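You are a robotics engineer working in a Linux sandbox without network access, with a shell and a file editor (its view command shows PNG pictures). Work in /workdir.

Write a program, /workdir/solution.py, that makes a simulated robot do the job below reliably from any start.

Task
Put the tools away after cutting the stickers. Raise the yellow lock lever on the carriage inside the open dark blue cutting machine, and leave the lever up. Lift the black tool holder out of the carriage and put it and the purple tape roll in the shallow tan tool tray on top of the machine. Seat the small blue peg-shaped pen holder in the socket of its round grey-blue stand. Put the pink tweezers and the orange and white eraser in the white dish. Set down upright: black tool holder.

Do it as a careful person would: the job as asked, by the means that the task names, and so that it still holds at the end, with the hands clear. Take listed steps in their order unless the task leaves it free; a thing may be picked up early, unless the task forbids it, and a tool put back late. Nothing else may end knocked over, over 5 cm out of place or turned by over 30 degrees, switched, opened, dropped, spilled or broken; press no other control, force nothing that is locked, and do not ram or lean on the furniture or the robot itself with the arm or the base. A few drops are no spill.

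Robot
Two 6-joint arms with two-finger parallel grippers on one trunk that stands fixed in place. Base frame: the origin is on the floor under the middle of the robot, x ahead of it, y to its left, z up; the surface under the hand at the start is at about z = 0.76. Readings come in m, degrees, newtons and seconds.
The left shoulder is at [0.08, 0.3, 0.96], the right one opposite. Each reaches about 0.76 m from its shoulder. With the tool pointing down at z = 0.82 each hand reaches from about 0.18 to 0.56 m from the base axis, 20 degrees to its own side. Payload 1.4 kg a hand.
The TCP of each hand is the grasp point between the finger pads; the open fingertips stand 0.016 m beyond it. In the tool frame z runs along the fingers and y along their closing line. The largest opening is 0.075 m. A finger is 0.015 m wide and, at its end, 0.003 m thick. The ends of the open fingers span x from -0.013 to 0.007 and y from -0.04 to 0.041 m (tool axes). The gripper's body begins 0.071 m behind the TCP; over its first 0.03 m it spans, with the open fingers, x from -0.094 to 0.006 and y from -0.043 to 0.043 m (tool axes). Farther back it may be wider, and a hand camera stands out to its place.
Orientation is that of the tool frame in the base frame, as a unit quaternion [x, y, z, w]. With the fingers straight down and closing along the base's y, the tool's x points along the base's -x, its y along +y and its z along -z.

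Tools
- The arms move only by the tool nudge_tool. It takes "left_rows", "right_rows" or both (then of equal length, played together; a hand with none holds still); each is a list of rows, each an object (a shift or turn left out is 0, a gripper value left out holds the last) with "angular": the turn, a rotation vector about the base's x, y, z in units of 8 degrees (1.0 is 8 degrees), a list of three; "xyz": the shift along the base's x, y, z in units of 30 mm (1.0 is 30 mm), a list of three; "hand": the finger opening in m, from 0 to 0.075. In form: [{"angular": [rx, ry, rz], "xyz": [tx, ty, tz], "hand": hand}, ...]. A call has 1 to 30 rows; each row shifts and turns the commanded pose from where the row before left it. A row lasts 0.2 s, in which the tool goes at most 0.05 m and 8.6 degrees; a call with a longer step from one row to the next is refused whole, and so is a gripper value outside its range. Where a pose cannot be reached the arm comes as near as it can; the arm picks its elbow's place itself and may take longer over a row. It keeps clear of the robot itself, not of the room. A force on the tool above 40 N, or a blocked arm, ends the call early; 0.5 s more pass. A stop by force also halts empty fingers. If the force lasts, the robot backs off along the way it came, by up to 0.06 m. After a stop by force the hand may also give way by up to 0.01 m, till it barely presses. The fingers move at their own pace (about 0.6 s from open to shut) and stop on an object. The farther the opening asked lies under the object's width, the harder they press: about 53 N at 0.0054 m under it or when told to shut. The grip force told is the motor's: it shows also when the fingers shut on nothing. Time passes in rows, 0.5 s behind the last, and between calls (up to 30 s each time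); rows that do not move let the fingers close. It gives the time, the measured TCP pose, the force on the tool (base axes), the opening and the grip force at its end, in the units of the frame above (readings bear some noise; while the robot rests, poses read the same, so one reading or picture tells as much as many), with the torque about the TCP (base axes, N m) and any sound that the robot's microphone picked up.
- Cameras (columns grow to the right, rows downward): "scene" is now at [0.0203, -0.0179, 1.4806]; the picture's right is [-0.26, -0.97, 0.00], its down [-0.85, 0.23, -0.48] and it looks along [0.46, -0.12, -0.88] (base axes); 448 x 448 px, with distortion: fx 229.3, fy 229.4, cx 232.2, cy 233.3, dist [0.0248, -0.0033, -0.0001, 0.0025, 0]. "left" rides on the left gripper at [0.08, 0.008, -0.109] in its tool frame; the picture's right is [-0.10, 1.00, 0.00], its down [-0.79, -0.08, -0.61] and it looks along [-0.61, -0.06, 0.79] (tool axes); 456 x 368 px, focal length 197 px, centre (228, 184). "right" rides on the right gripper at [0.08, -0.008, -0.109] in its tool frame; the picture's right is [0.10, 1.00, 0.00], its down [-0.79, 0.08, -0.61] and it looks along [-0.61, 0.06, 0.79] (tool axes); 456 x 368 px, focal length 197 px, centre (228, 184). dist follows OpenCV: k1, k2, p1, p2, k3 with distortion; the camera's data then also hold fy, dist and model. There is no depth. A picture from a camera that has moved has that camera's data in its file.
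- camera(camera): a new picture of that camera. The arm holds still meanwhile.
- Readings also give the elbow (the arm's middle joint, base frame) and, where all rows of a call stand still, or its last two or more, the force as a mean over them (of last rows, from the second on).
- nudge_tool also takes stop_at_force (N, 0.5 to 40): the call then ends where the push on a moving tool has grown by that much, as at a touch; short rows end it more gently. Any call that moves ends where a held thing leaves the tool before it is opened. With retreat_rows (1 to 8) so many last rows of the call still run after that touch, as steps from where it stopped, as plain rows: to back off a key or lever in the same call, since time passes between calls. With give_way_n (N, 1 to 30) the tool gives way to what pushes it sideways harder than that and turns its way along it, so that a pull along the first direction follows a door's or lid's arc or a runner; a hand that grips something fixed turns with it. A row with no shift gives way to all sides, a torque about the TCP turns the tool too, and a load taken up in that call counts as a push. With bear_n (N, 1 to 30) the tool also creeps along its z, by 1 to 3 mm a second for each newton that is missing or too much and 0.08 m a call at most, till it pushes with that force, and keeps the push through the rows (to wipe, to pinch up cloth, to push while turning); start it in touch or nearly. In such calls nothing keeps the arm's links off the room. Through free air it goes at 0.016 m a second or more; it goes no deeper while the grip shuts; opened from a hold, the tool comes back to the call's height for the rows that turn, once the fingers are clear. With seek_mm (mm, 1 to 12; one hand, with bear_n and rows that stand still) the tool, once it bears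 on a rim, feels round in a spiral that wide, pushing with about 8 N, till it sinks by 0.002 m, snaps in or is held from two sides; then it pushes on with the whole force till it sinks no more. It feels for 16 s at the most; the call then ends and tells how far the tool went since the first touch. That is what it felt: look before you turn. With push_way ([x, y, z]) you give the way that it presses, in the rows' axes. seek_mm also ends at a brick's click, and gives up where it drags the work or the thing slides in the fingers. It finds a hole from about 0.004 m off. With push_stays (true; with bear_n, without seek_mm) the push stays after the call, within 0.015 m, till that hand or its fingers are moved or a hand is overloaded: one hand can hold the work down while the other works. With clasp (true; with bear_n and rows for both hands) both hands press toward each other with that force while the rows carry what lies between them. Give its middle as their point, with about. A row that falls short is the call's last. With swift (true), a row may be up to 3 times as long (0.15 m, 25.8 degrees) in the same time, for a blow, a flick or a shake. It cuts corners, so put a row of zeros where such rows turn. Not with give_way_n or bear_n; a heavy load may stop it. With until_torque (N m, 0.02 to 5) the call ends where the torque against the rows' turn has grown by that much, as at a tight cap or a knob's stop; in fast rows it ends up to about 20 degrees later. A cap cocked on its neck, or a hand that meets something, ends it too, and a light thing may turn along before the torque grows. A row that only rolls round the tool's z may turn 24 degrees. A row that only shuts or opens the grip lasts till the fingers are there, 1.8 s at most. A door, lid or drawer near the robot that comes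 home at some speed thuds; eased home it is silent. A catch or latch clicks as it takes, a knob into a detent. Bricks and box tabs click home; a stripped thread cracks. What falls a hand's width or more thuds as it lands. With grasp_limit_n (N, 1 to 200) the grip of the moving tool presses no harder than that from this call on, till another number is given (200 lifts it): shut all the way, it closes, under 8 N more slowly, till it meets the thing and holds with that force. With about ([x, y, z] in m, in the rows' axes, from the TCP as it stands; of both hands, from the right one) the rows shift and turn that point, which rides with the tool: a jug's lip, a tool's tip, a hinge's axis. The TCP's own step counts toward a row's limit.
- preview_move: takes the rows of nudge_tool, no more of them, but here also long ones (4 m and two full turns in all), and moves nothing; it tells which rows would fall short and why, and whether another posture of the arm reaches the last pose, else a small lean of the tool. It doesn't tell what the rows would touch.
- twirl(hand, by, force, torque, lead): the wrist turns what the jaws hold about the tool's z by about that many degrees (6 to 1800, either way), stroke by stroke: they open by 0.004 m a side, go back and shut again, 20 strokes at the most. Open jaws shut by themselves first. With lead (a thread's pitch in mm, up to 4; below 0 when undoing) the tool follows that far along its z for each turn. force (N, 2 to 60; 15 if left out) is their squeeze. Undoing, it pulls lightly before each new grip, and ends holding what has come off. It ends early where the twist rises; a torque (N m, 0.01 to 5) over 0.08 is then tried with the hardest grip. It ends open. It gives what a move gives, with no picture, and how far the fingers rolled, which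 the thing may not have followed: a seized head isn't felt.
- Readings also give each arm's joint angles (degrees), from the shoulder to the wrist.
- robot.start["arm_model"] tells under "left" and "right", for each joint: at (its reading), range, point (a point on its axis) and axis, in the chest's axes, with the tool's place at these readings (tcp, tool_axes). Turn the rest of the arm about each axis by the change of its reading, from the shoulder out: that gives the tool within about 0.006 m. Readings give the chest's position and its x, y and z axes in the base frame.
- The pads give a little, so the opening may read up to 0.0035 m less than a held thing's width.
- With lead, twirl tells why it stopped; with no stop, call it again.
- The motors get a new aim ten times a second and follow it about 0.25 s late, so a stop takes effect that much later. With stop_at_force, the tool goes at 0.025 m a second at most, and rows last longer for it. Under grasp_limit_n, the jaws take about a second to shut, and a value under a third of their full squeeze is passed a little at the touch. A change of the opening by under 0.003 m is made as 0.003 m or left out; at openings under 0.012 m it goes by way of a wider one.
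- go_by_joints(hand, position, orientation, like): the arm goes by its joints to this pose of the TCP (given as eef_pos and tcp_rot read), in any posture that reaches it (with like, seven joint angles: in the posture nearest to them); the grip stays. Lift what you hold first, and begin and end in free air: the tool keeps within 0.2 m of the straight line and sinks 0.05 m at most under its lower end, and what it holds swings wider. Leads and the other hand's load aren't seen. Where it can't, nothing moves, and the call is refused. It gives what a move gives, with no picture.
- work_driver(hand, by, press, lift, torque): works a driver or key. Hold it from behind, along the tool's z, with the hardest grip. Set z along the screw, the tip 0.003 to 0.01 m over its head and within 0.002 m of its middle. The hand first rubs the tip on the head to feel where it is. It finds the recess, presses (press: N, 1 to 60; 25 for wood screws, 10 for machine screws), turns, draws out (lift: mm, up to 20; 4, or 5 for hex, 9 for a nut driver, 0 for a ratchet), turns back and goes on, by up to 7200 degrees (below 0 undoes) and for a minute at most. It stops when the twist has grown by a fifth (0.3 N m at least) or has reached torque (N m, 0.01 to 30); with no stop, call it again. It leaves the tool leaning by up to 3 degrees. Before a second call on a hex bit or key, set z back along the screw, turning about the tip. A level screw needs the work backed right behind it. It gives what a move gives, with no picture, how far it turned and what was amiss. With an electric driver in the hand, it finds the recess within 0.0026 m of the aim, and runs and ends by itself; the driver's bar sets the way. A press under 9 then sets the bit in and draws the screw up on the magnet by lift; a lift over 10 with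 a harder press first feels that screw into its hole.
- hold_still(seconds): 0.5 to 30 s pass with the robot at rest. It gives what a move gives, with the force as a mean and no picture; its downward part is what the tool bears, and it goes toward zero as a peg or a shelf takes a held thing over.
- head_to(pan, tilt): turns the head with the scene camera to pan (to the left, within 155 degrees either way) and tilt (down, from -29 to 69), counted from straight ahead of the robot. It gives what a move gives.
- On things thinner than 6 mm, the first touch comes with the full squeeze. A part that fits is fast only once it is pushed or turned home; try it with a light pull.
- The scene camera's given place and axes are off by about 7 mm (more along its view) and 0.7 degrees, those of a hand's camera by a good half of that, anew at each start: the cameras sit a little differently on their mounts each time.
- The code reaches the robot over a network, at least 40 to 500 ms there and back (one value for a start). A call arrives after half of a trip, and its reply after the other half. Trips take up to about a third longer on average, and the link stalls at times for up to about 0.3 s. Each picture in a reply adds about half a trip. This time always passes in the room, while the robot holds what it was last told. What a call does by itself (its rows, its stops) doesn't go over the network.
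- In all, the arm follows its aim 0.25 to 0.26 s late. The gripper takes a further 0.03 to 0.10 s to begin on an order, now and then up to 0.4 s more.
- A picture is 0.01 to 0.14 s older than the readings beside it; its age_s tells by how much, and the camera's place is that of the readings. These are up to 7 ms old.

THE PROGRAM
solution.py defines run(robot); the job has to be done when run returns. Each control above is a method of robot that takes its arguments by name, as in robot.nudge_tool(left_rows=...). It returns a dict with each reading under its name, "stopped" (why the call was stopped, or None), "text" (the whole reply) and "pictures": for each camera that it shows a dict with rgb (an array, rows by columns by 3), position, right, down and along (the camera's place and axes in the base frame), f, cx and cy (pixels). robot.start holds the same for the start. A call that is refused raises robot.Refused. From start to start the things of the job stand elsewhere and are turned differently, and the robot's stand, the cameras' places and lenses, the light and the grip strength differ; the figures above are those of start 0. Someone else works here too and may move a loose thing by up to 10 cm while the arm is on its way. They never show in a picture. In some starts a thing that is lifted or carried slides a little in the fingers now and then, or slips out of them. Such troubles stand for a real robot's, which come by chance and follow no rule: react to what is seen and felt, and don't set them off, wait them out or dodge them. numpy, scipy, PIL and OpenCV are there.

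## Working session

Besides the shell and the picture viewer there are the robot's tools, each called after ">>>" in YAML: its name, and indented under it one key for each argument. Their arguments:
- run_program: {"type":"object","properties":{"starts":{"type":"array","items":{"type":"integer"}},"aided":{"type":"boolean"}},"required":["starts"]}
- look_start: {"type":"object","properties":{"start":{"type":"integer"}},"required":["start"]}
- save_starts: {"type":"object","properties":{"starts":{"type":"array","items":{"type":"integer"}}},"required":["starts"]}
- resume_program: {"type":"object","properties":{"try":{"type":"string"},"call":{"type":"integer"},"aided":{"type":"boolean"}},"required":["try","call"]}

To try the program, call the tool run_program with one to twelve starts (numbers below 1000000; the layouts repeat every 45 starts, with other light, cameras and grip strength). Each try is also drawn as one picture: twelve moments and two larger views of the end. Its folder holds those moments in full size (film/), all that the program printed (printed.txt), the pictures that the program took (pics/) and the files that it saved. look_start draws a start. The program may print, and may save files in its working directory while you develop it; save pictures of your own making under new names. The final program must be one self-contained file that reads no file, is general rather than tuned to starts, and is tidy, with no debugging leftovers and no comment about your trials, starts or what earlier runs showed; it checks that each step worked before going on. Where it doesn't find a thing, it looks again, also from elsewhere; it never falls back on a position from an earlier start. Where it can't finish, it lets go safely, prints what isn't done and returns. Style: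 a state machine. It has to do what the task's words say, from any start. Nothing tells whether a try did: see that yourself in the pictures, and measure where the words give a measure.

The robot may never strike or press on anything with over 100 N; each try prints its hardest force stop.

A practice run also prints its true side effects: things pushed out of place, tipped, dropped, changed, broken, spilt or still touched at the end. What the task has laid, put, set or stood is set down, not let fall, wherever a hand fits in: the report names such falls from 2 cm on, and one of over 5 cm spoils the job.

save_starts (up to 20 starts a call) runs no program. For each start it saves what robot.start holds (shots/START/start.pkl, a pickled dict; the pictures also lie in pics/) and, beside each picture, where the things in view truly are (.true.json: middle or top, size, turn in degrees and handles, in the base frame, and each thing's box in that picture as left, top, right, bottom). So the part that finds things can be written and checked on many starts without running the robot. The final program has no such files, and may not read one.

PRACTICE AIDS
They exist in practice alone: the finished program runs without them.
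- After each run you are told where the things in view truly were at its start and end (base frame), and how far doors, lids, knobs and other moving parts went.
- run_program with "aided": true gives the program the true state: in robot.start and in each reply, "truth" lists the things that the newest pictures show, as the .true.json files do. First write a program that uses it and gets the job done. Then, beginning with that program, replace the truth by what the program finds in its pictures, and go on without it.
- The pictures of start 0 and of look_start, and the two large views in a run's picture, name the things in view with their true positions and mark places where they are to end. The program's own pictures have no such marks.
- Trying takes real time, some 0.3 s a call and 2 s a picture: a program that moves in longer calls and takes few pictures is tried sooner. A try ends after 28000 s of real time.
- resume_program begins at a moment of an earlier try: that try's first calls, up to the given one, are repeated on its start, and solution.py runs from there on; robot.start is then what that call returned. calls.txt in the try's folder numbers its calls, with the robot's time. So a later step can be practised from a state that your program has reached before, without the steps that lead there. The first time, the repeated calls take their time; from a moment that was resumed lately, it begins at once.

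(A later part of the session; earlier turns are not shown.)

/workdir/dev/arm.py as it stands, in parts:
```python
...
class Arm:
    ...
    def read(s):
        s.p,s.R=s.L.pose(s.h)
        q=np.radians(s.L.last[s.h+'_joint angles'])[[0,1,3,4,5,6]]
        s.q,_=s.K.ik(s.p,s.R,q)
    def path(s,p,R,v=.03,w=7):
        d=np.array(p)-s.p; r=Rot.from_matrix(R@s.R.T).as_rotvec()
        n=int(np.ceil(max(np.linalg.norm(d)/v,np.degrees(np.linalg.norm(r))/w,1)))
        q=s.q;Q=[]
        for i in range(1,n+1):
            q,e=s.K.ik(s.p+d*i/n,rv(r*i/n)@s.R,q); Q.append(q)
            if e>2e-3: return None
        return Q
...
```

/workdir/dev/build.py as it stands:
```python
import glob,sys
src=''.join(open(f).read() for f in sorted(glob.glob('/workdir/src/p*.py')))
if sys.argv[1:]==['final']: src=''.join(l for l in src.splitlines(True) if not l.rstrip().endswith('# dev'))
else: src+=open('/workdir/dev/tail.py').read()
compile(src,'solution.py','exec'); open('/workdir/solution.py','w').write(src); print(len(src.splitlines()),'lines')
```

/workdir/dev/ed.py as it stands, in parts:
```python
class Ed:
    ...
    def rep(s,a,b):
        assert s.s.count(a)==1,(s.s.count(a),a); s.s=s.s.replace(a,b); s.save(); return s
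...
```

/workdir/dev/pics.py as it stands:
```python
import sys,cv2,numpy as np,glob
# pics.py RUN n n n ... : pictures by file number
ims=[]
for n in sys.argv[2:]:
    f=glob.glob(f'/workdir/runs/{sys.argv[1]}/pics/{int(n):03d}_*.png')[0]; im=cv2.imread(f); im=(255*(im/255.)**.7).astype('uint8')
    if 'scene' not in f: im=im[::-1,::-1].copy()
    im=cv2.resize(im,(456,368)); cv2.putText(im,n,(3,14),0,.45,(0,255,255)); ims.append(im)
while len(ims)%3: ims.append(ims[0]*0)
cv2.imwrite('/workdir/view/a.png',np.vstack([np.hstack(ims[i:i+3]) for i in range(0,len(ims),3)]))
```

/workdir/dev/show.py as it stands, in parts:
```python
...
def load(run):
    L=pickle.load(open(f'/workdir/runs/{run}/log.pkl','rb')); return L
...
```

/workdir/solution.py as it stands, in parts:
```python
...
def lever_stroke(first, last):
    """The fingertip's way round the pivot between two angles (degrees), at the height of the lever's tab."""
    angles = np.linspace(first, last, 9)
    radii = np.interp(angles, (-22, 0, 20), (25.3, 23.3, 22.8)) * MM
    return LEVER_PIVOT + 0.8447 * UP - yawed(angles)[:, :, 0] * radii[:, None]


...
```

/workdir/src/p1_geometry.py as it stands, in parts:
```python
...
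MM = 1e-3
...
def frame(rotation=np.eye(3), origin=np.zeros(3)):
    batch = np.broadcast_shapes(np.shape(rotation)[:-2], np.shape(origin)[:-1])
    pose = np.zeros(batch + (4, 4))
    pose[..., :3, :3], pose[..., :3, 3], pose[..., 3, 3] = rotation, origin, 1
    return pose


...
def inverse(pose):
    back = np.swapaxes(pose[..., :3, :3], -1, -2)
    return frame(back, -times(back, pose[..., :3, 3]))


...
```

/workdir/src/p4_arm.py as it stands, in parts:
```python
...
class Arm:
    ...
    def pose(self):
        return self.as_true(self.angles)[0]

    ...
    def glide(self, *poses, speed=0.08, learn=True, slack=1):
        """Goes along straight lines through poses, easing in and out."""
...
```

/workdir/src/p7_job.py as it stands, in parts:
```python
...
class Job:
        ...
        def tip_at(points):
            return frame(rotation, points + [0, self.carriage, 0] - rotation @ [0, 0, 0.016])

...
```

```bash
cd /workdir && python dev/pics.py 038_start86 21 25 28 34 49 62 && python - <<'E'
import pickle
L=pickle.load(open('runs/038_start86/log.pkl','rb'))
for i in range(17,38):
    n,kw,o=L[i]
    tr={t['name']:t for t in o.get('truth',[]) or []}
    print(i,n,len(kw.get('left_rows',[])),o.get('left_eef_pos'),o.get('left_ft_force'),[ (k,tr[k].get('now')) for k in tr if 'now' in tr[k]], tr.get('contour holder',{}).get('centre'))
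E
```

```text
17 nudge_tool 5 [0.6214, 0.0126, 0.8758] [-5.8, 3.3, 1.4] [('holder lock lever', 0.0), ('plotter carriage', 0.09), ('plotter front cover', 119.6), ('feed key', -0.0), ('start key', -0.0), ('plotter control panel', 12.0), ('home key', -0.0)] [0.679, 0.01, 0.829]
18 camera 0 None None [('holder lock lever', 0.0), ('plotter carriage', 0.09), ('plotter front cover', 119.6), ('feed key', -0.0), ('start key', -0.0), ('plotter control panel', 12.0), ('home key', -0.0)] [0.679, 0.01, 0.829]
19 nudge_tool 11 [0.6507, 0.0096, 0.8541] [-6.6, 3.2, 1.0] [('holder lock lever', 0.0), ('plotter carriage', 0.09), ('plotter front cover', 119.6), ('feed key', -0.0), ('start key', -0.0), ('plotter control panel', 12.0), ('home key', -0.0)] [0.679, 0.01, 0.829]
20 camera 0 None None [('holder lock lever', 0.0), ('plotter carriage', 0.09), ('plotter front cover', 119.6), ('feed key', -0.0), ('start key', -0.0), ('plotter control panel', 12.0), ('home key', -0.0)] [0.679, 0.01, 0.829]
21 nudge_tool 2 [0.6513, 0.0092, 0.8553] [4.5, -2.8, -0.3] [('holder lock lever', 0.0), ('plotter carriage', 0.09), ('plotter front cover', 119.6), ('feed key', -0.0), ('start key', -0.0), ('plotter control panel', 12.0), ('home key', -0.0)] [0.679, 0.01, 0.829]
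22 nudge_tool 2 [0.6499, 0.0103, 0.8521] [2.9, -1.9, 0.4] [('holder lock lever', 0.0), ('plotter carriage', 0.09), ('plotter front cover', 119.6), ('feed key', -0.0), ('start key', -0.0), ('plotter control panel', 12.0), ('home key', -0.0)] [0.679, 0.01, 0.829]
23 nudge_tool 2 [0.6501, 0.0104, 0.8523] [-2.1, 0.5, -1.8] [('holder lock lever', 0.0), ('plotter carriage', 0.09), ('plotter front cover', 119.6), ('feed key', -0.0), ('start key', -0.0), ('plotter control panel', 12.0), ('home key', -0.0)] [0.679, 0.01, 0.829]
24 nudge_tool 4 [0.6599, 0.0079, 0.8572] [-8.6, 4.7, 1.2] [('holder lock lever', 0.0), ('plotter carriage', 0.09), ('plotter front cover', 119.6), ('feed key', -0.0), ('start key', -0.0), ('plotter control panel', 12.0), ('home key', -0.0)] [0.68, 0.01, 0.83]
25 camera 0 None None [('holder lock lever', 0.0), ('plotter carriage', 0.09), ('plotter front cover', 119.6), ('feed key', -0.0), ('start key', -0.0), ('plotter control panel', 12.0), ('home key', -0.0)] [0.68, 0.01, 0.83]
26 nudge_tool 3 [0.6599, 0.0078, 0.8573] [-8.7, 3.9, 2.6] [('holder lock lever', 0.0), ('plotter carriage', 0.09), ('plotter front cover', 119.6), ('feed key', -0.0), ('start key', -0.0), ('plotter control panel', 12.0), ('home key', -0.0)] [0.68, 0.01, 0.83]
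27 nudge_tool 3 [0.6602, 0.0074, 0.8573] [-5.8, 1.8, 3.2] [('holder lock lever', 0.1), ('plotter carriage', 0.09), ('plotter front cover', 119.6), ('feed key', -0.0), ('start key', -0.0), ('plotter control panel', 12.0), ('home key', -0.0)] [0.68, 0.01, 0.83]
28 nudge_tool 3 [0.6602, 0.0069, 0.857] [-3.2, 1.4, 3.4] [('holder lock lever', 0.1), ('plotter carriage', 0.0901), ('plotter front cover', 119.6), ('feed key', -0.0), ('start key', -0.0), ('plotter control panel', 12.0), ('home key', -0.0)] [0.68, 0.01, 0.83]
29 nudge_tool 3 [0.6602, 0.0066, 0.8568] [-6.0, 2.7, 3.7] [('holder lock lever', 0.1), ('plotter carriage', 0.0901), ('plotter front cover', 119.6), ('feed key', -0.0), ('start key', -0.0), ('plotter control panel', 12.0), ('home key', -0.0)] [0.68, 0.01, 0.83]
30 nudge_tool 3 [0.6603, 0.0066, 0.8567] [-5.0, 0.5, 4.6] [('holder lock lever', 0.1), ('plotter carriage', 0.0902), ('plotter front cover', 119.6), ('feed key', -0.0), ('start key', -0.0), ('plotter control panel', 12.0), ('home key', -0.0)] [0.68, 0.01, 0.83]
31 nudge_tool 3 [0.6602, 0.0065, 0.8565] [-7.1, 3.3, 3.5] [('holder lock lever', 0.2), ('plotter carriage', 0.0903), ('plotter front cover', 119.6), ('feed key', -0.0), ('start key', -0.0), ('plotter control panel', 12.0), ('home key', -0.0)] [0.68, 0.009, 0.83]
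32 nudge_tool 12 [0.6608, -0.0223, 0.8572] [-11.7, 5.0, 4.5] [('holder lock lever', 0.2), ('plotter carriage', 0.1193), ('feed key', -0.0), ('plotter front cover', 119.6), ('start key', -0.0), ('plotter control panel', 12.0), ('home key', -0.0)] [0.68, -0.02, 0.83]
33 nudge_tool 6 [0.6613, -0.0277, 0.8574] [-13.6, 4.9, 5.8] [('holder lock lever', 0.2), ('plotter carriage', 0.1255), ('feed key', -0.0), ('plotter front cover', 119.6), ('start key', -0.0), ('plotter control panel', 12.0), ('home key', -0.0)] [0.68, -0.026, 0.83]
34 nudge_tool 8 [0.6624, -0.0359, 0.8574] [-13.0, 4.6, 6.0] [('holder lock lever', 0.3), ('plotter carriage', 0.1345), ('feed key', -0.0), ('start key', -0.0), ('plotter front cover', 119.6), ('plotter control panel', 12.0), ('home key', -0.0), ('tweezer leg', -0.0)] [0.68, -0.035, 0.83]
35 nudge_tool 11 [0.6631, -0.0447, 0.8575] [-15.1, 4.6, 6.1] [('holder lock lever', 0.3), ('plotter carriage', 0.144), ('feed key', -0.0), ('start key', -0.0), ('plotter control panel', 12.0), ('plotter front cover', 119.6), ('home key', -0.0), ('tweezer leg', -0.0)] [0.68, -0.044, 0.83]
36 nudge_tool 17 [0.621, 0.0157, 0.8661] [4.5, -3.0, -1.6] [('holder lock lever', 0.4), ('plotter carriage', 0.1444), ('plotter front cover', 119.6), ('feed key', -0.0), ('start key', -0.0), ('plotter control panel', 12.0), ('home key', -0.0)] [0.68, -0.044, 0.829]
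37 camera 0 None None [('holder lock lever', 0.4), ('plotter carriage', 0.1444), ('plotter front cover', 119.6), ('feed key', -0.0), ('start key', -0.0), ('plotter control panel', 12.0), ('home key', -0.0)] [0.68, -0.044, 0.829]
```

View /workdir/view/a.png

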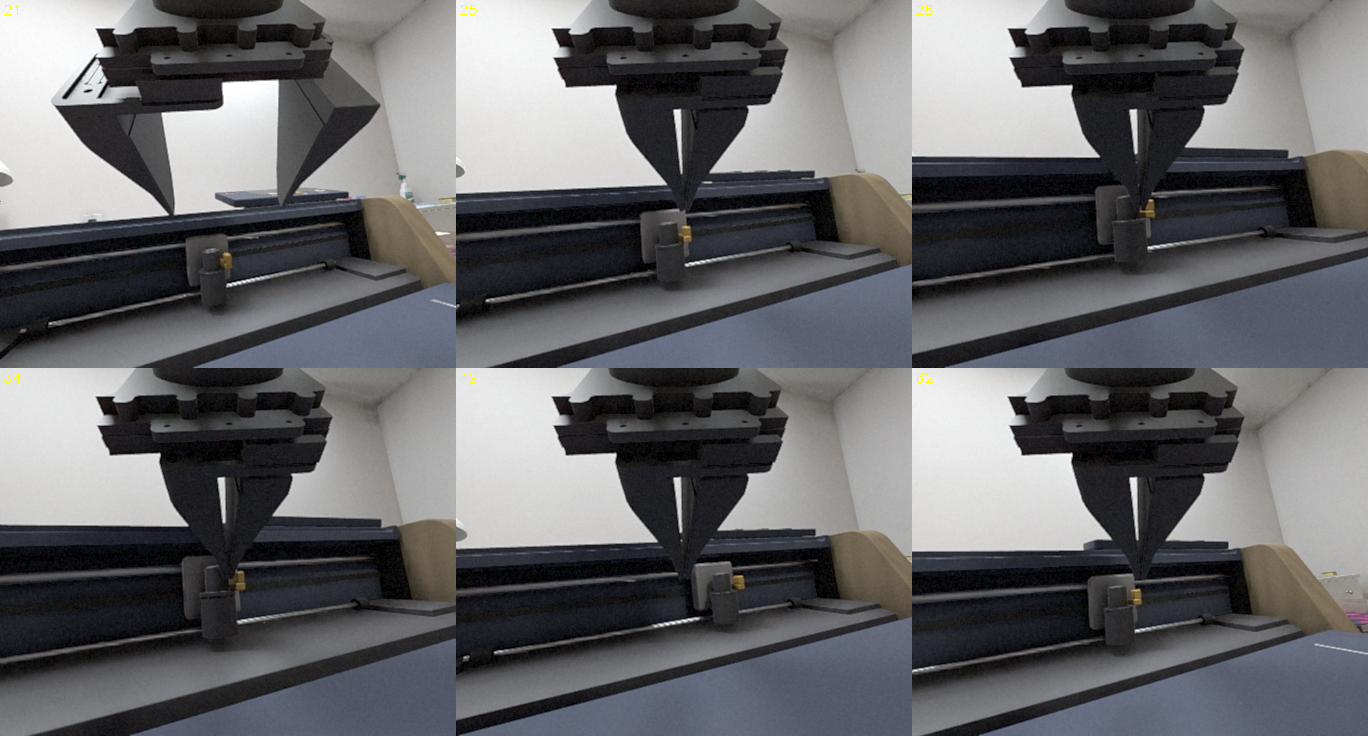

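```bash
cd /workdir && cat > dev/t93.py <<'E'
import pickle,sys,cv2,numpy as np,glob,re
# zoomed pictures at the start of the lever stroke, for several runs
ims=[]
for spec in sys.argv[1:]:
    r,c=spec.split(':'); L=pickle.load(open(glob.glob(f'runs/{r}')[0]+'/log.pkl','rb')); o=L[int(c)][2]
    im=list(o['pictures'].values())[0]['rgb'][::-1,::-1,::-1]
    im=(255*(im/255.)**.55).astype('uint8')[170:270,180:280]
    im=cv2.resize(im,(450,450),interpolation=cv2.INTER_CUBIC); cv2.putText(im,spec,(3,14),0,.45,(0,255,255)); ims.append(im)
    P=o['est']['pose']; print(spec,np.round((P[:3,3]+P[:3,2]*.016)*1e3,1))
while len(ims)%3: ims.append(ims[0]*0)
cv2.imwrite('view/a.png',np.vstack([np.hstack(ims[i:i+3]) for i in range(0,len(ims),3)]))
E
for r in runs/038*; do echo $r; grep -n "poke\|carriage\|lever angle\|click" $r/out.txt | head -6 | cut -c1-80 | tr '\n' '|'; echo; done
```

```text
runs/038_start124
15: 19   43 poke left -15/61|21: 27   69   carriage 0.70 33 -0.1|22: 27   69 lever angle 0 [-0.  -0.   0.8]|24: 29   72   carriage 0.69 25 -0.0|26: 31   75   carriage 0.62 23 0.1|27: 34   82   heard : click|
runs/038_start169
15: 18   39 poke left -15/61|21: 26   62   carriage 0.64 29 -0.0|22: 26   62 lever angle 0 [-0.  -0.   0.8]|24: 28   66   carriage 0.64 23 0.2|26: 30   68   carriage 0.63 22 -0.1|27: 36   78   heard : click|
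runs/038_start79
15: 18   38 poke left -15/61|21: 26   60   carriage 0.64 30 1.3|22: 26   60 lever angle 0 [-0.  -0.   0.8]|24: 28   64   carriage 0.69 25 1.1|26: 30   65   carriage 0.66 23 0.9|27: 36   76   heard : click|
runs/038_start86
11: 10   26 poke left -15/61|17: 18   48   carriage 0.73 33 0.2|18: 18   48 lever angle 0 [-0.  -0.   0.8]|20: 20   52   carriage 0.69 24 0.0|22: 25   57   carriage 0.62 23 -0.2|24: 37   80   carriage 0.33 14 -0.2|
runs/038_start87
11: 10   29 poke left -15/61|17: 18   54   carriage 0.66 31 0.3|18: 18   54 lever angle 0 [-0.  -0.   0.8]|20: 20   58   carriage 0.69 25 -0.2|22: 22   61   carriage 0.68 25 0.2|23: 26   71   heard : click|
runs/038_start88
11: 11   27 poke left -15/61|17: 19   50   carriage 0.67 30 -0.1|18: 19   50 lever angle 0 [-0.  -0.   0.8]|20: 21   54   carriage 0.67 24 -0.2|22: 23   56   carriage 0.64 23 -0.2|23: 29   66   heard : click|
runs/038_start89
11: 10   25 poke left -15/61|17: 18   47   carriage 0.74 35 -0.3|18: 18   47 lever angle 0 [-0.  -0.   0.8]|20: 20   50   carriage 0.69 25 -0.3|22: 25   55   carriage 0.57 21 -0.0|23: 31   65   heard : click|
runs/038_start90
11: 10   25 poke right -15/61|17: 18   48   carriage 0.70 31 -0.2|18: 18   48 lever angle 0 [-0.  -0.   0.8]|20: 20   51   carriage 0.69 24 -0.5|22: 26   57   carriage 0.71 24 -0.9|23: 32   67   heard : click|
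```

```bash
cd /workdir && python dev/t93.py 038_start86:25 038_start86:54 038_start87:22 038_start88:23 038_start89:25 038_start79:30; python - <<'E'
import sys; sys.path.insert(0,'/workdir')
import solution as S, numpy as np
print(S.lever_stroke(-22,78)*1e3)
E
grep -n "^HOLDER" -A8 src/p5*.py; grep -n "def find_carriage" -A40 src/p7*.py
```

```text
038_start86:25 [-10.6   3.9 849. ]
038_start86:54 [-11.9 -49.4 843.1]
038_start87:22 [-10.5   4.7 845.8]
038_start88:23 [-11.7   4.5 844.4]
038_start89:25 [-10.3   3.9 846.7]
038_start79:30 [-11.9   5.  843.3]
[[-10.5   5.  844.7]
 [-10.8  -0.5 844.7]
 [-10.2  -5.7 844.7]
 [ -9.1 -10.6 844.7]
 [ -7.1 -15.2 844.7]
 [ -4.3 -19.3 844.7]
 [ -0.7 -22.7 844.7]
 [  3.5 -25.2 844.7]
 [  8.3 -26.8 844.7]]
111:HOLDER = BlackPeg("black tool holder", [Colour(saturation=(0, 0.12), light=(5, most)) for most in (30, 44, 62, 85)],
112-                  ((7.8, 29.5), (7.8, 6.5)), 6.3)
113-PEN = BluePeg("pen holder",
114-              [Colour((85, 112), (0.3, 9)), Colour((65, 104), (0.13, 9), faint=True),
115-               Colour((60, 125), (0.1, 9), faint=True)],
116-              ((8.5, 29.5), (8.5, 13.5), (6, 9)), 4.5, [(0, 0, 0.35), (0, 0, 0.35), (0.35, -0.1, 0.1)], 0.55)
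117-TAPE = Kind("tape roll", [Colour((55, 90), (0.12, 0.5), (30, 999))], [lathe((23.2, 0), (23.2, 15))], [(0, 0, 0.25)])
118-STAND = Kind("stand", [Colour((138, 180), (0.08, 0.35), (22, 999))],
119-             [lathe((30, 0), (30, 3), (14, 10)), lathe((13.5, 10), (13.5, 30))], [(0, -0.15, 0.15)] * 2)
457:    def find_carriage(self):
458-        """A close picture of the carriage, from which its place along the rail is measured."""
459-        picture = self.arm.look()
460-        camera = moved(picture.pose, [0, -self.carriage, 0])
461-        match = search(CARRIAGE, picture, camera, doubt_of(0, (0, 5, 1)), SLEEVE)
462-        if match.score > 0.45:
463-            self.carriage -= match.twist[4]
464-        trace("  carriage %.2f %d %.1f" % (match.score, match.count, self.carriage * 1e3))  # dev
465-        if HOLDER in self.things and self.things[HOLDER].in_sleeve:
466-            self.things[HOLDER] = self.holder_in_sleeve()
467-        return picture
468-
469-    def measure_lever(self):
470-        """The lever's angle. If the lever is not in front of the hand, the next try goes to where it shows."""
471-        picture = self.find_carriage()
472-        angle = lever_angle(picture, self.carriage)
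473-        trace("lever angle", angle, lever_place(picture))  # dev
474-        if angle is None:
475-            place = lever_place(picture)
476-            if place is not None and abs(place[1] - LEVER_PIVOT[1] - self.carriage) > 0.03:
477-                self.carriage = place[1] - LEVER_PIVOT[1]
478-            raise Setback("the lock lever can't be seen")
479-        self.lever = angle
480-        return angle
481-
482-    def is_placed(self, kind, picture):
483-        """Whether the picture shows the thing where it belongs."""
484-        if kind is HOLDER:
485-            place = self.things[kind].middle if kind in self.things else self.last_places[kind]
486-            return in_tray(place) and stands_in_tray(picture, place)
487-        if kind is TAPE:
488-            return any(in_tray(seen.middle) and seen.score > 0.5
489-                       for seen in sightings(kind, picture, level(TRAY_FLOOR)))
490-        container = CONTAINERS[kind]
491-        if container not in self.things:
492-            return False
493-        self.notice(container, picture)
494-        if container is DISH:
495-            return seen_in_dish(kind, picture, self.things[DISH])
496-        return any(apart(seen.middle, self.things[STAND].middle) < 0.007 and seen.upright
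497-                   for seen in sightings(kind, picture, level(TABLE + 4 * MM)))
```

View /workdir/view/a.png

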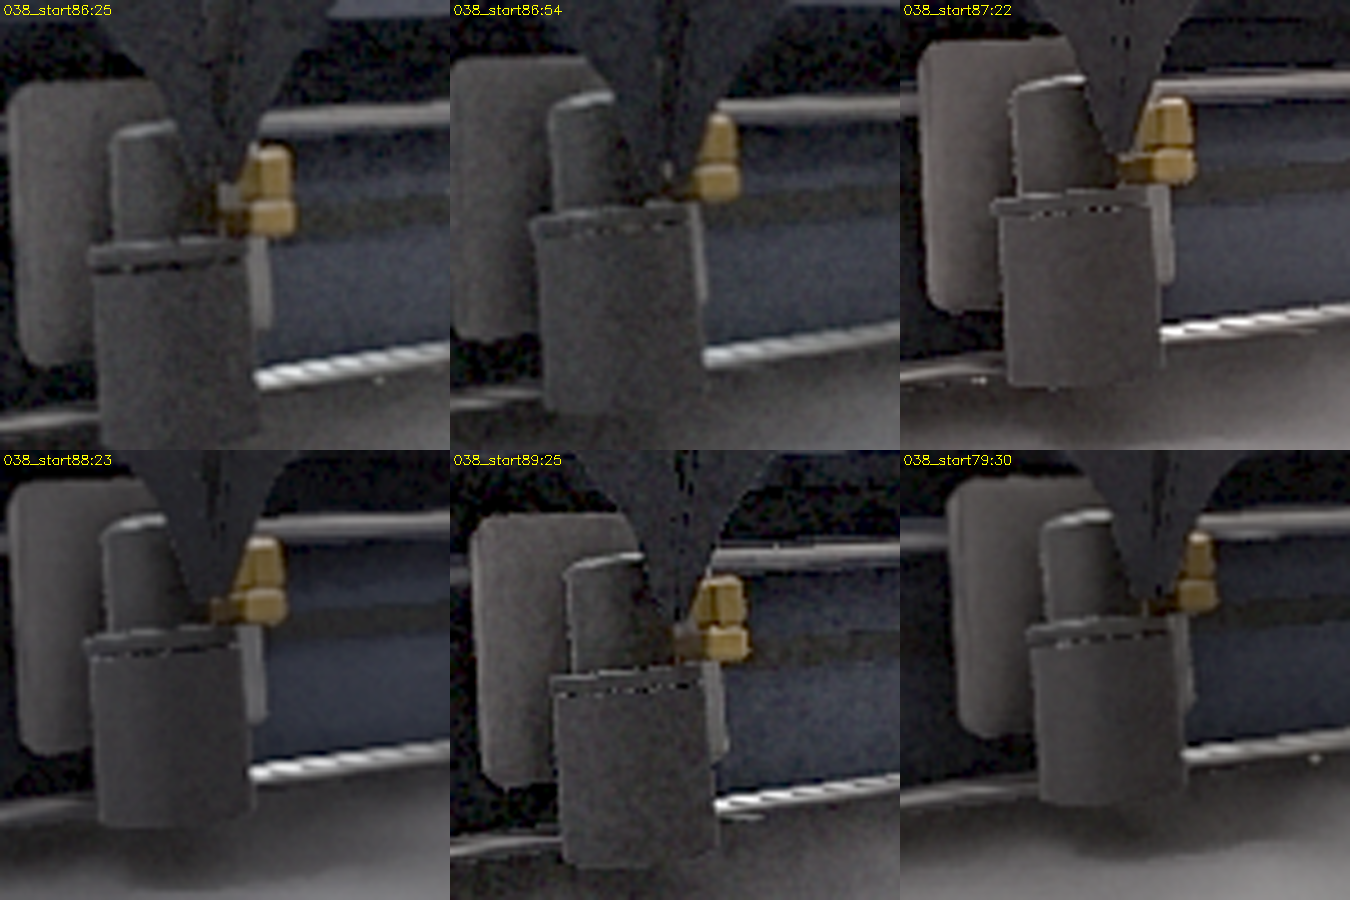

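```bash
cd /workdir && cat > dev/t94.py <<'E'
import pickle,glob,sys,re,numpy as np
sys.path.insert(0,'/workdir'); import solution as S
from scipy.spatial.transform import Rotation as R
np.set_printoptions(precision=1,suppress=True,linewidth=200)
rows=[]
for r in sorted(glob.glob('runs/03[1-9]_start*')+glob.glob('runs/02[5-9]_start*')+glob.glob('runs/04*_start*')):
    if int(r[5:8])<int(sys.argv[1]): continue
    try: L=pickle.load(open(r+'/log.pkl','rb')); T=open(r+'/out.txt').read().split('\n')
    except Exception: continue
    side=[l.split()[3] for l in T if ' poke ' in l]
    car=[(int(l.split()[0]),float(l.split()[5])) for l in T if l.split()[2:3]==['carriage']]
    if len(car)<4 or not side: continue
    side=side[0]; c,shift=car[2]; end=car[3][0]
    if 'est' not in L[c][2]: continue
    P=L[c][2]['est']['pose']
    def rd(o): return S.frame(R.from_quat(o[side+'_tcp_rot']).as_matrix(),o[side+'_eef_pos'])
    r0=rd(L[c-1][2]); out=[]
    for i in range(c-1,end-1):
        if L[i][0]!='nudge_tool': continue
        Q=P@S.inverse(r0)@rd(L[i][2]); out.append((len(L[i][1][side+'_rows']),(Q[:3,3]+Q[:3,2]*.016)*1e3-[0,shift,0],L[i][2][side+'_ft_force']))
    k=[j for j,o in enumerate(out) if j and o[0]>=9]
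    if not k: continue
    k=k[0]; st=S.lever_stroke(-22,78)*1e3
    print(r[5:].ljust(13),'arrive',out[0][1]-st[0],'n',k-1,'settled',out[k-1][1]-st[0],'%.1f'%np.linalg.norm(out[k-1][1]-st[0]),'mid',out[k][1]-st[5],'car %.1f'%(car[3][1]-shift))
    rows.append(np.r_[out[0][1]-st[0],out[k-1][1]-st[0],out[k][1]-st[5]])
rows=np.array(rows); print(len(rows)); print(np.percentile(rows,[0,2,16,50,84,98,100],axis=0))
E
python dev/t94.py 25 > /tmp/t94.txt; tail -9 /tmp/t94.txt; awk '{ if ($0 ~ /n [3-6]/) print }' /tmp/t94.txt | cut -c1-150 | head -40
```

```text
038_start90   arrive [-0.5 -0.6 -1.9] n 3 settled [ 0.  -1.  -0.6] 1.2 mid [-2.2  4.1 -0.3] car 0.4
66
[[-2.1 -3.1 -2.8 -1.3 -2.3 -1.5 -4.8 -6.7 -6.4]
 [-2.  -2.6 -2.4 -1.2 -2.  -1.4 -2.   2.1 -4.5]
 [-1.5 -1.7 -1.3 -0.9 -1.5 -0.9  0.8  3.1 -1.4]
 [-0.9 -1.  -0.3 -0.5 -0.8 -0.1  1.6  5.8  0.1]
 [-0.2 -0.5  1.4  0.1 -0.3  0.6  2.1  7.1  1.6]
 [ 0.5  0.   2.6  0.3  0.1  1.3  3.1  7.7  2.4]
 [ 0.7  0.1  4.3  0.3  0.4  3.8  3.3  9.2  6.7]]
025_start32   arrive [-0.6 -0.6 -0.5] n 3 settled [ 0.2 -0.9  0.4] 1.0 mid [ 1.3  3.5 -1.3] car -0.1
025_start33   arrive [-0.9 -1.3 -0.7] n 4 settled [-0.3 -0.8 -0.3] 0.9 mid [1.3 2.8 1.6] car -0.1
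025_start34   arrive [-1.4 -0.1 -2.2] n 3 settled [-0.9 -0.7 -0.9] 1.4 mid [1.7 2.9 2.3] car -0.3
025_start35   arrive [-1.7  0.  -0.3] n 3 settled [ 0.2 -1.7  0.2] 1.7 mid [ 1.   5.8 -1.2] car -0.1
025_start36   arrive [-1.5 -1.7 -1.3] n 3 settled [-0.6 -0.8 -1. ] 1.4 mid [-0.2  2.3  0.6] car -0.6
025_start37   arrive [-0.3 -3.1  1.4] n 4 settled [-1.  -1.7  0.1] 2.0 mid [1.9 7.5 1. ] car -0.8
027_start34   arrive [-1.1 -0.7 -1.5] n 3 settled [ 0.2 -1.5  0.8] 1.7 mid [1.9 2.2 2.2] car -1.7
027_start38   arrive [-1.1 -1.3  0.7] n 3 settled [-0.3 -1.5  0.3] 1.6 mid [ 1.8  6.4 -1.4] car -0.3
027_start39   arrive [-0.1 -2.5  1. ] n 3 settled [-1.1 -0.4 -1.2] 1.7 mid [ 1.5  7.1 -1.8] car -0.1
027_start43   arrive [-0.4 -2.1 -0.1] n 3 settled [-0.6 -1.  -0.5] 1.3 mid [ 1.1  6.8 -0.9] car -1.7
028_start38   arrive [-1.  -1.1 -1.1] n 4 settled [-0.9 -0.1 -0.9] 1.3 mid [ 2.3  6.7 -0.6] car -0.3
028_start41   arrive [-0.3 -2.4  1.5] n 3 settled [-0.7 -1.2  0.6] 1.5 mid [2.  6.5 0.8] car -1.6
028_start44   arrive [-0.7 -1.   0.3] n 3 settled [-0.2 -0.8  0.3] 0.9 mid [ 1.1  6.7 -1. ] car -0.4
029_start38   arrive [-1.1 -1.3  0.7] n 3 settled [-0.3 -1.5  0.3] 1.6 mid [ 1.8  6.4 -1.4] car -0.3
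033_start14   arrive [-0.7 -1.5 -0.8] n 5 settled [-0.1 -2.   0.4] 2.1 mid [ 2.1  7.2 -1. ] car -0.3
033_start25   arrive [-1.6 -1.3 -1.6] n 3 settled [-1.3 -1.1 -1.1] 2.1 mid [1.8 3.1 1.4] car -0.2
033_start3    arrive [-1.  -1.5 -1.8] n 3 settled [-1.2 -0.8 -0.1] 1.4 mid [2.1 6.5 1.5] car -0.2
034_start48   arrive [-0.9 -1.1 -0.3] n 3 settled [-0.8  0.1 -1.1] 1.3 mid [0.2 4.4 0.3] car -0.2
034_start50   arrive [-1.5 -2.  -1.5] n 4 settled [-1.  -1.3 -0.5] 1.7 mid [2.8 5.9 1.9] car -0.3
034_start52   arrive [-0.1 -1.   1.9] n 3 settled [ 0.1 -0.   0.6] 0.6 mid [1.5 7.6 0.2] car 0.1
034_start53   arrive [-0.6 -1.2  1.6] n 4 settled [-1.1 -0.  -1.5] 1.9 mid [ 1.5  4.5 -1.4] car 0.1
035_start56   arrive [-1.4 -1.6  0.9] n 4 settled [-0.5 -1.4  0.1] 1.5 mid [ 2.   5.9 -3.8] car -1.8
035_start57   arrive [-2.  -0.3 -2.8] n 4 settled [-0.9 -1.2  0.3] 1.6 mid [3.1 9.2 0.8] car -0.1
035_start59   arrive [-1.7 -0.8 -0.9] n 3 settled [ 0.2 -1.7  1.1] 2.0 mid [1.7 6.5 0.3] car -0.5
035_start60   arrive [-2.1 -0.6 -0.6] n 3 settled [ 0.  -1.9 -0.1] 1.9 mid [2.6 6.2 0.9] car -1.5
035_start61   arrive [-1.8 -0.6 -0.7] n 5 settled [-0.6 -1.9 -0.3] 2.0 mid [2.9 5.2 0.4] car -1.6
035_start63   arrive [-0.2 -2.3  1.5] n 4 settled [-0.4 -0.3 -0.2] 0.6 mid [ 1.7  7.3 -0.3] car -0.1
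035_start65   arrive [-0.2 -2.   2.3] n 4 settled [-0.1 -1.2  1. ] 1.5 mid [ 1.8  5.5 -0.3] car -0.7
035_start66   arrive [-1.2 -1.6 -1.1] n 3 settled [-0.8 -1.3 -1.1] 1.9 mid [1.3 3.4 1.6] car -2.5
036_start160  arrive [-1.  -0.5 -1.2] n 3 settled [-0.7 -0.6 -0.8] 1.3 mid [2.4 4.1 1.9] car -0.1
036_start72   arrive [-0.4 -1.3  0.1] n 5 settled [ 0.3 -0.4  1.5] 1.5 mid [ 1.7  6.6 -2.2] car -4.9
036_start73   arrive [-1.  -0.8 -0.6] n 3 settled [-0.8 -0.8 -0.7] 1.3 mid [1.2 2.9 1.6] car 0.2
037_start74   arrive [-0.2 -1.6 -0.9] n 4 settled [-0.9 -0.6 -0.9] 1.4 mid [1.2 4.1 1.3] car 0.0
037_start75   arrive [-1.2  0.  -0.4] n 3 settled [-0.5 -1.1 -0.2] 1.3 mid [ 1.4  7.  -1.8] car -0.7
037_start76   arrive [-0.8 -1.   0.8] n 3 settled [ 0.1 -1.6  1.1] 1.9 mid [ 1.4  7.5 -1.7] car -0.1
037_start77   arrive [-1.  -0.7 -1.2] n 3 settled [-0.7 -0.2 -0.3] 0.8 mid [-1.2  2.1 -6.4] car 0.0
037_start78   arrive [ 0.2 -2.6  1.6] n 3 settled [-0.4 -1.7  0.2] 1.8 mid [ 1.7  7.7 -0.3] car -0.4
037_start79   arrive [-1.5 -0.7 -1.3] n 3 settled [-0.8 -0.7 -1.1] 1.5 mid [1.9 3.6 1.9] car -0.3
037_start80   arrive [-1.4 -0.5 -2.4] n 3 settled [-0.5 -0.2 -0.7] 0.9 mid [ 1.2  7.6 -1.4] car 0.1
037_start81   arrive [-2.  -1.  -1.4] n 3 settled [-0.8 -1.7  0.3] 1.9 mid [2.7 5.3 1.5] car -0.4
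```

```bash
cd /workdir && cp -r src src_bak10 && grep -n "settle(" src/*.py && python - <<'E'
import sys; sys.path.insert(0,'dev')
from ed import Ed
e=Ed(4)
e.rep('''            if np.linalg.norm(pose[:3, 3] - self.pose[:3, 3]) > slack * tolerance:
                self.glide(pose, speed=0.02)
        return np.linalg.norm(pose[:3, 3] - self.pose[:3, 3]) < 8 * MM
''','''            if not self.is_near(pose, slack * tolerance):
                self.glide(pose, speed=0.02)
        return self.is_near(pose, 8 * MM)

    def is_near(self, pose, distance):
        return np.linalg.norm(pose[:3, 3] - self.pose[:3, 3]) < distance
''')
e=Ed(7)
e.rep('''        clicks = arm.clicks
        with suppress(Setback):
            for way in (stroke[1:6], *stroke[6:, None]):
                if arm.clicks == clicks:
''','''        clicks = arm.clicks
        beside_tab = arm.is_near(tip_at(stroke[0]), (3 + tries / 2) * MM)  # Caught elsewhere, it would drag the carriage.
        with suppress(Setback):
            for way in (stroke[1:6], *stroke[6:, None]):
                if beside_tab and arm.clicks == clicks:
''')
E
cat dev/ed.py; python dev/build.py; awk 'length>120 && !/# dev/' src/*.py
```

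```text
src/p4_arm.py:246:    def settle(self, pose, tolerance=1 * MM):
src/p7_job.py:117:            arm.settle(tip_at(point))
src/p7_job.py:207:        arm.settle(moved(self.grasp_pose(), before))
src/p7_job.py:210:        arm.settle(self.grasp_pose(), 0.8 * MM)
src/p7_job.py:234:        free = arm.settle(poised(arm, pose), 1.5 * MM)
src/p7_job.py:236:            free = arm.sink(pose, 7 * MM, 0.025) and arm.settle(pose)
src/p7_job.py:276:            arm.settle(moved(self.release, 0.032 * UP))
src/p7_job.py:284:            arm.settle(moved(self.release, 0.0195 * UP + bias * inward), 0.6 * MM)
src/p7_job.py:588:        self.arm.settle(moved(pose, 6 * MM * UP), 1.5 * MM)
src/p7_job.py:614:        arm.settle(near, 1.2 * MM)
class Ed:
    def __init__(s,n):
        import glob; s.p=glob.glob(f'/workdir/src/p{n}_*.py')[0] if isinstance(n,int) else n; s.s=open(s.p).read()
    def rep(s,a,b):
        assert s.s.count(a)==1,(s.s.count(a),a); s.s=s.s.replace(a,b); s.save(); return s
    def between(s,a,b,new):
        i=s.s.index(a); j=s.s.index(b,i) if b else len(s.s); s.s=s.s[:i]+new+s.s[j:]; s.save(); return s
    def save(s): open(s.p,'w').write(s.s)
2201 lines
        beside_tab = arm.is_near(tip_at(stroke[0]), (3 + tries / 2) * MM)  # Caught elsewhere, it would drag the carriage.
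```

```bash
cd /workdir && python - <<'E'
import sys; sys.path.insert(0,'dev')
from ed import Ed
e=Ed(7)
e.rep('''        clicks = arm.clicks
        beside_tab = arm.is_near(tip_at(stroke[0]), (3 + tries / 2) * MM)  # Caught elsewhere, it would drag the carriage.
''','''        # A fingertip that has caught on the holder's head would drag the carriage along.
        beside_tab, clicks = arm.is_near(tip_at(stroke[0]), (3 + tries / 2) * MM), arm.clicks
''')
E
python dev/build.py; awk 'length>120 && !/# dev/' src/*.py; echo "038_start86 31" > dev/replay.txt; cat dev/sum.sh
```

```text
2201 lines
# usage: sum.sh RUNPREFIX
for d in /workdir/runs/$1_start*; do echo "--- ${d##*/}: $(grep -h "SETBACK\|INJECT\|SLIDE\|resync\|heard\|Error\|cpu\|== put_aside\|== hunt" $d/out.txt | sed 's/  */ /g; s/SLIDE? tool xyz, tilt/SL/; s/^ //' | cut -d' ' -f1,3- | cut -c1-90 | tr '\n' ';' | cut -c1-${2:-700})"; done
```

>>> resume_program:
  try: "runs/038_start86"
  call: 31
  aided: true

```text
start 86: the program ran to its end; ended at 455 s after 200 calls; force stops 0; side effects: none; picture: runs/039_start86/film.png
truly, at the start (base frame, m): washi tape middle [0.513, 0.392, 0.767], turned -64.0 degrees; plotter tool tray top [0.753, 0.1, 0.886], turned -90.0 degrees; holder lock lever middle [0.678, -0.004, 0.84], turned to 0.0 degrees (shut 0.0, open 75.0); contour holder middle [0.679, 0.01, 0.829], turned -90.0 degrees; pen holder middle [0.37, 0.276, 0.785], turned 83.0 degrees; holder stand top [0.44, 0.1, 0.764], turned -90.0 degrees; craft tweezers middle [0.414, -0.051, 0.761], turned -17.0 degrees; sorting dish middle [0.514, -0.404, 0.781], turned -90.0 degrees; eraser middle [0.395, -0.312, 0.766], turned -56.0 degrees; tweezer leg middle [0.406,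 -0.049, 0.765], turned to -0.0 degrees (shut 0.0, open 3.0); plotter front cover middle [0.546, 0.0, 0.783], turned to 119.6 degrees (shut 0.0, open 120.0); data lead connector middle [0.657, 0.564, 0.764], turned 117.0 degrees; start key middle [0.721, -0.14, 0.91], slid to -0.0 (shut 0.0, open 0.002); notebook cover middle [0.712, -0.458, 0.772], turned to -0.0 degrees (shut 0.0, open 180.0); feed key middle [0.721, -0.098, 0.91], slid to -0.0 (shut 0.0, open 0.002); plotter control panel middle [0.753, -0.126, 0.911], turned to 12.0 degrees (shut 12.0, open 62.0)
truly, at the end (base frame, m): washi tape middle [0.754, 0.071, 0.893], turned -54.0 degrees; plotter tool tray top [0.753, 0.1, 0.886], turned -90.0 degrees; holder lock lever middle [0.688, -0.019, 0.84], turned to 74.3 degrees (shut 0.0, open 75.0); contour holder middle [0.75, 0.17, 0.911], turned -93.0 degrees; pen holder middle [0.441, 0.1, 0.789], turned 82.0 degrees; holder stand top [0.441, 0.1, 0.764], turned -89.0 degrees; craft tweezers middle [0.51, -0.433, 0.794], turned 43.0 degrees; sorting dish middle [0.514, -0.404, 0.781], turned -91.0 degrees; eraser middle [0.509, -0.396, 0.776], turned 29.0 degrees; tweezer leg middle [0.505, -0.436, 0.8], turned to -0.0 degrees (shut 0.0, open 3.0)
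truly, parts that move: holder lock lever turns from 0 (shut) to 75 (open) degrees: 0 at the start, 0 to 75 on the way, 74.3 at the end; tweezer leg turns from 0 (shut) to 3 (open) degrees: -0 at the start, -0 to -0 on the way, -0 at the end; plotter front cover turns from 0 (shut) to 120 (open) degrees: 119.6 at the start, 119.6 to 119.6 on the way, 119.6 at the end; start key slides from 0 (shut) to 2 (open) mm: -0 at the start, -0 to -0 on the way, -0 at the end; notebook cover turns from 0 (shut) to 180 (open) degrees: -0 at the start, -0 to -0 on the way, -0 at the end; feed key slides from 0 (shut) to 2 (open) mm: -0 at the start, -0 to -0 on the way, -0 at the end; plotter control panel turns from 12 (shut) to 62 (open) degrees: 12 at the start, 12 to 12 on the way, 12 at the end; plotter carriage slides from -52 (shut) to 252 (open) mm: 90 at the start, 90 to 91.6 on the way, 91.6 at the end
Setback: the lock lever is not yet at its stop
```

```bash
cd /workdir && rm -f dev/replay.txt && bash dev/sum.sh 039 && sed -n 20,42p runs/039_start86/out.txt | cut -c1-120 && grep -n "def unlock" -A36 src/p7_job.py
```

```text
--- 039_start86: 33 SETBACK the lock lever is not yet at its stop;58 heard : click;231 cpu 26;
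 20   52   carriage 0.69 24 0.0
 25   57   look left True 0.90 230 [ 0.  -0.  -0.1 -0.1 -0.7 -0.1]
 25   57   carriage 0.62 23 -0.2
 33   70   look left True 0.91 246 [ 0.   0.1  0.  -0.4 -0.1 -1.1]
 33   70   carriage 0.64 25 -0.3
 33   70 lever angle 0 [-0.   0.   0.8]
 33   70 SETBACK the lock lever is not yet at its stop
 33   70 == recover lever
 33   70 == survey lever
 37   82   saw dish 0.95 [-168 -402  780] hd 0  err [-3.   1.8]
 37   82   saw stand 0.90 [-238   99  775] hd 0  err [ 0.6 -0.6]
 37   82   saw tape roll 0.85 [-164  395  768] hd 0  err [2.1 3.1]
 37   82   saw eraser 0.59 [-284 -307  766] hd -47  err [-0.5  4.5]
 37   82   saw tweezers 0.64 [-266  -52  763] hd -18  err [-1.5 -0.6]
 37   82   saw pen holder 0.88 [-309  281  775] hd -153 LYING err [0.1 4.5]
 37   82 == choose lever
 37   82 == unlock lever
 37   82 poke left -20/64
 39   94   travelled -20/64 [-86.5  14.6 905. ] [ 0.4  0.6  0.3 -0.7  1.2 -8. ]
 40   94   look left True 1.00 215 [-0.  -0.1  0.2  0.9  1.3  0.9]
 43   96   look left True 0.91 238 [ 0.  -0.  -0.2 -1.1 -1.9 -0. ]
 43   96   carriage 0.64 29 -0.5
 43   96 lever angle 0 [-0.  -0.   0.8]
96:    def unlock(self):
97-        """Swings the lock lever round with the tips of the shut fingers, until it clicks into its open stop."""
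98-        tries, before = self.tries[LEVER], min(self.lever, 45)
99-        stroke = lever_stroke(before - 22, LEVER_OPEN + 3 + 2 * min(tries, 3))
100-        rolls = (0,) if before < 30 else (0, -25, 25, -45, 45)
101-        arm, rotation = plan_poke(self.arms, stroke[[0, 6]], rolls, self.obstacles())
102-        trace("poke", arm.side, describe(frame(rotation)))  # dev
103-
104-        def tip_at(points):
105-            return frame(rotation, points + [0, self.carriage, 0] - rotation @ [0, 0, 0.016])
106-
107-        self.use(arm, SLEEVE)
108-        self.travel(tip_at(LEVER_VIEW + [-0.025, 0, 0.03]))
109-        arm.look()
110-        arm.fingers(0, 20)
111-        arm.glide(tip_at(LEVER_VIEW))
112-        if abs(min(self.measure_lever(), 45) - before) > 10:
113-            raise Setback("the lock lever stands otherwise than thought")
114-        for point in (stroke[0] + [-0.01, 0.001, 0.0005], stroke[0]):
115-            arm.glide(tip_at(point), speed=0.025)
116-            self.find_carriage()
117-            arm.settle(tip_at(point))
118-        # A fingertip that has caught on the holder's head would drag the carriage along.
119-        beside_tab, clicks = arm.is_near(tip_at(stroke[0]), (3 + tries / 2) * MM), arm.clicks
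120-        with suppress(Setback):
121-            for way in (stroke[1:6], *stroke[6:, None]):
122-                if beside_tab and arm.clicks == clicks:
123-                    arm.glide(*tip_at(way), speed=0.015, learn=False)
124-        arm.glide(moved(arm.pose, [-0.028, -0.005, 0.004]), tip_at(LEVER_VIEW), speed=0.04)
125-        if self.measure_lever() < 45 or arm.clicks == clicks and tries < 3:
126-            raise Setback("the lock lever is not yet at its stop")
127-        self.done.add(LEVER)
128-        return self.choose
129-
130-    def hunt(self):
131-        """Looks for a missing thing with the hands' cameras, first where it last was."""
132-        kind = CONTAINERS[self.chore] if self.chore in self.things else self.chore
```

View /workdir/runs/039_start86/film.png

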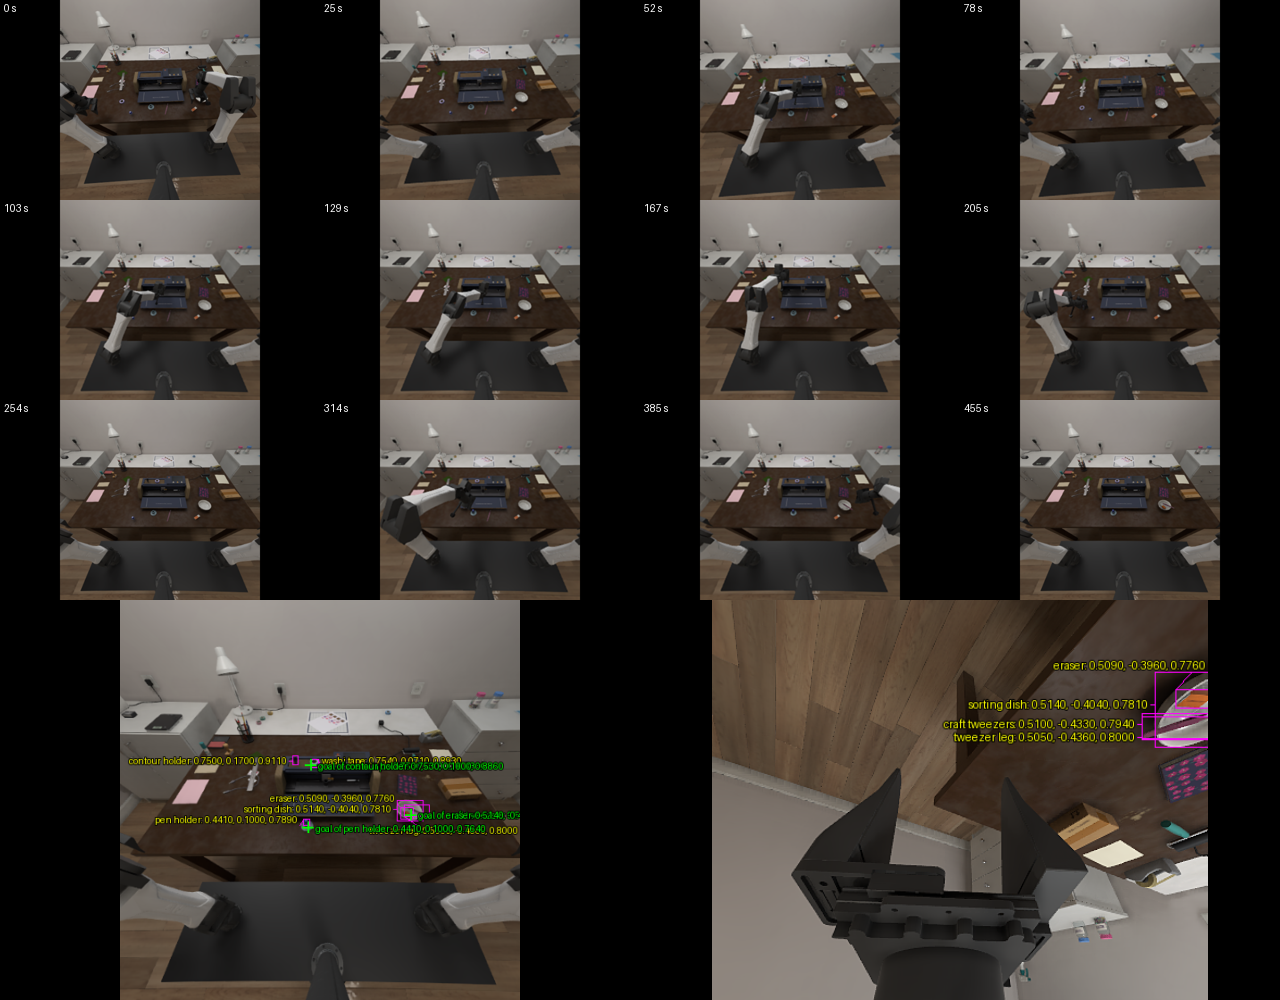

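```bash
cd /workdir && python dev/build.py final && python -m py_compile solution.py && wc -l solution.py && awk 'length>120' solution.py | wc -l && grep -n "trace\|# dev\|truth\|open(\|pickle\|note_" solution.py; python -m pyflakes solution.py 2>&1 | head; sed -n 1,30p solution.py; tail -12 solution.py; md5sum solution.py; ls runs | sed 's/.*start//' | sort -n | uniq | tr '\n' ' '
```

```text
2047 lines
2047 solution.py
0
622:        if match.score < 0.8 or np.trace(doubt[:3, :3]) > DEG ** 2:
python3.13: No module named pyflakes
"""Puts the tools of a sticker cutting machine away.

The head camera finds the machine and the loose things. The hands' cameras then measure, against
the machine's edges, where the hands truly are and where each thing lies. The class Job at the end
is the state machine that does the steps in their order:

    prepare -> survey -> choose -> unlock
                                -> approach -> extract or grasp -> carry -> seat or set_down -> check

The states hunt, drag and put_aside deal with things that are missing or lie badly. A step that
fails raises a Setback, which leads to recover and, if nothing helps, to give_up.
"""
from collections import Counter, defaultdict
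from contextlib import suppress
from copy import copy
from itertools import product

import cv2
import numpy as np
from scipy.ndimage import gaussian_filter1d
from scipy.spatial.transform import Rotation

MM = 1e-3
DEG = np.pi / 180
UP = np.array([0.0, 0.0, 1.0])


# ---------------------------------------------------------------- geometry
# Poses are 4 x 4 matrices, twists are (turn, shift); both may come in batches.

    def let_go(self):
        """Opens the fingers without a jerk and draws them away."""
        arm, grip = self.arm, self.arm.load.grip
        arm.relax()
        arm.load = None
        arm.fingers(min(grip.width + (0.022 if self.chore in (HOLDER, PEN) else 0.008), 0.075))
        arm.retreat(withdrawn(arm.pose, 0.02), 0.03)
        arm.retreat(withdrawn(arm.pose, 0.03), 0.06)


def run(robot):
    Job(robot).run()
fed1b615d4df5cab42648a16f0c98813  solution.py
0 1 2 3 4 5 6 7 8 9 10 11 12 13 14 15 16 17 18 19 20 21 22 23 24 25 26 27 28 29 30 31 32 33 34 35 36 37 38 39 40 41 42 43 44 46 47 48 49 50 51 52 53 54 55 56 57 58 59 60 61 62 63 64 65 66 67 69 72 73 74 75 76 77 78 79 80 81 82 83 84 85 86 87 88 89 90 124 135 137 138 139 142 160 161 167 168 169 170 
```

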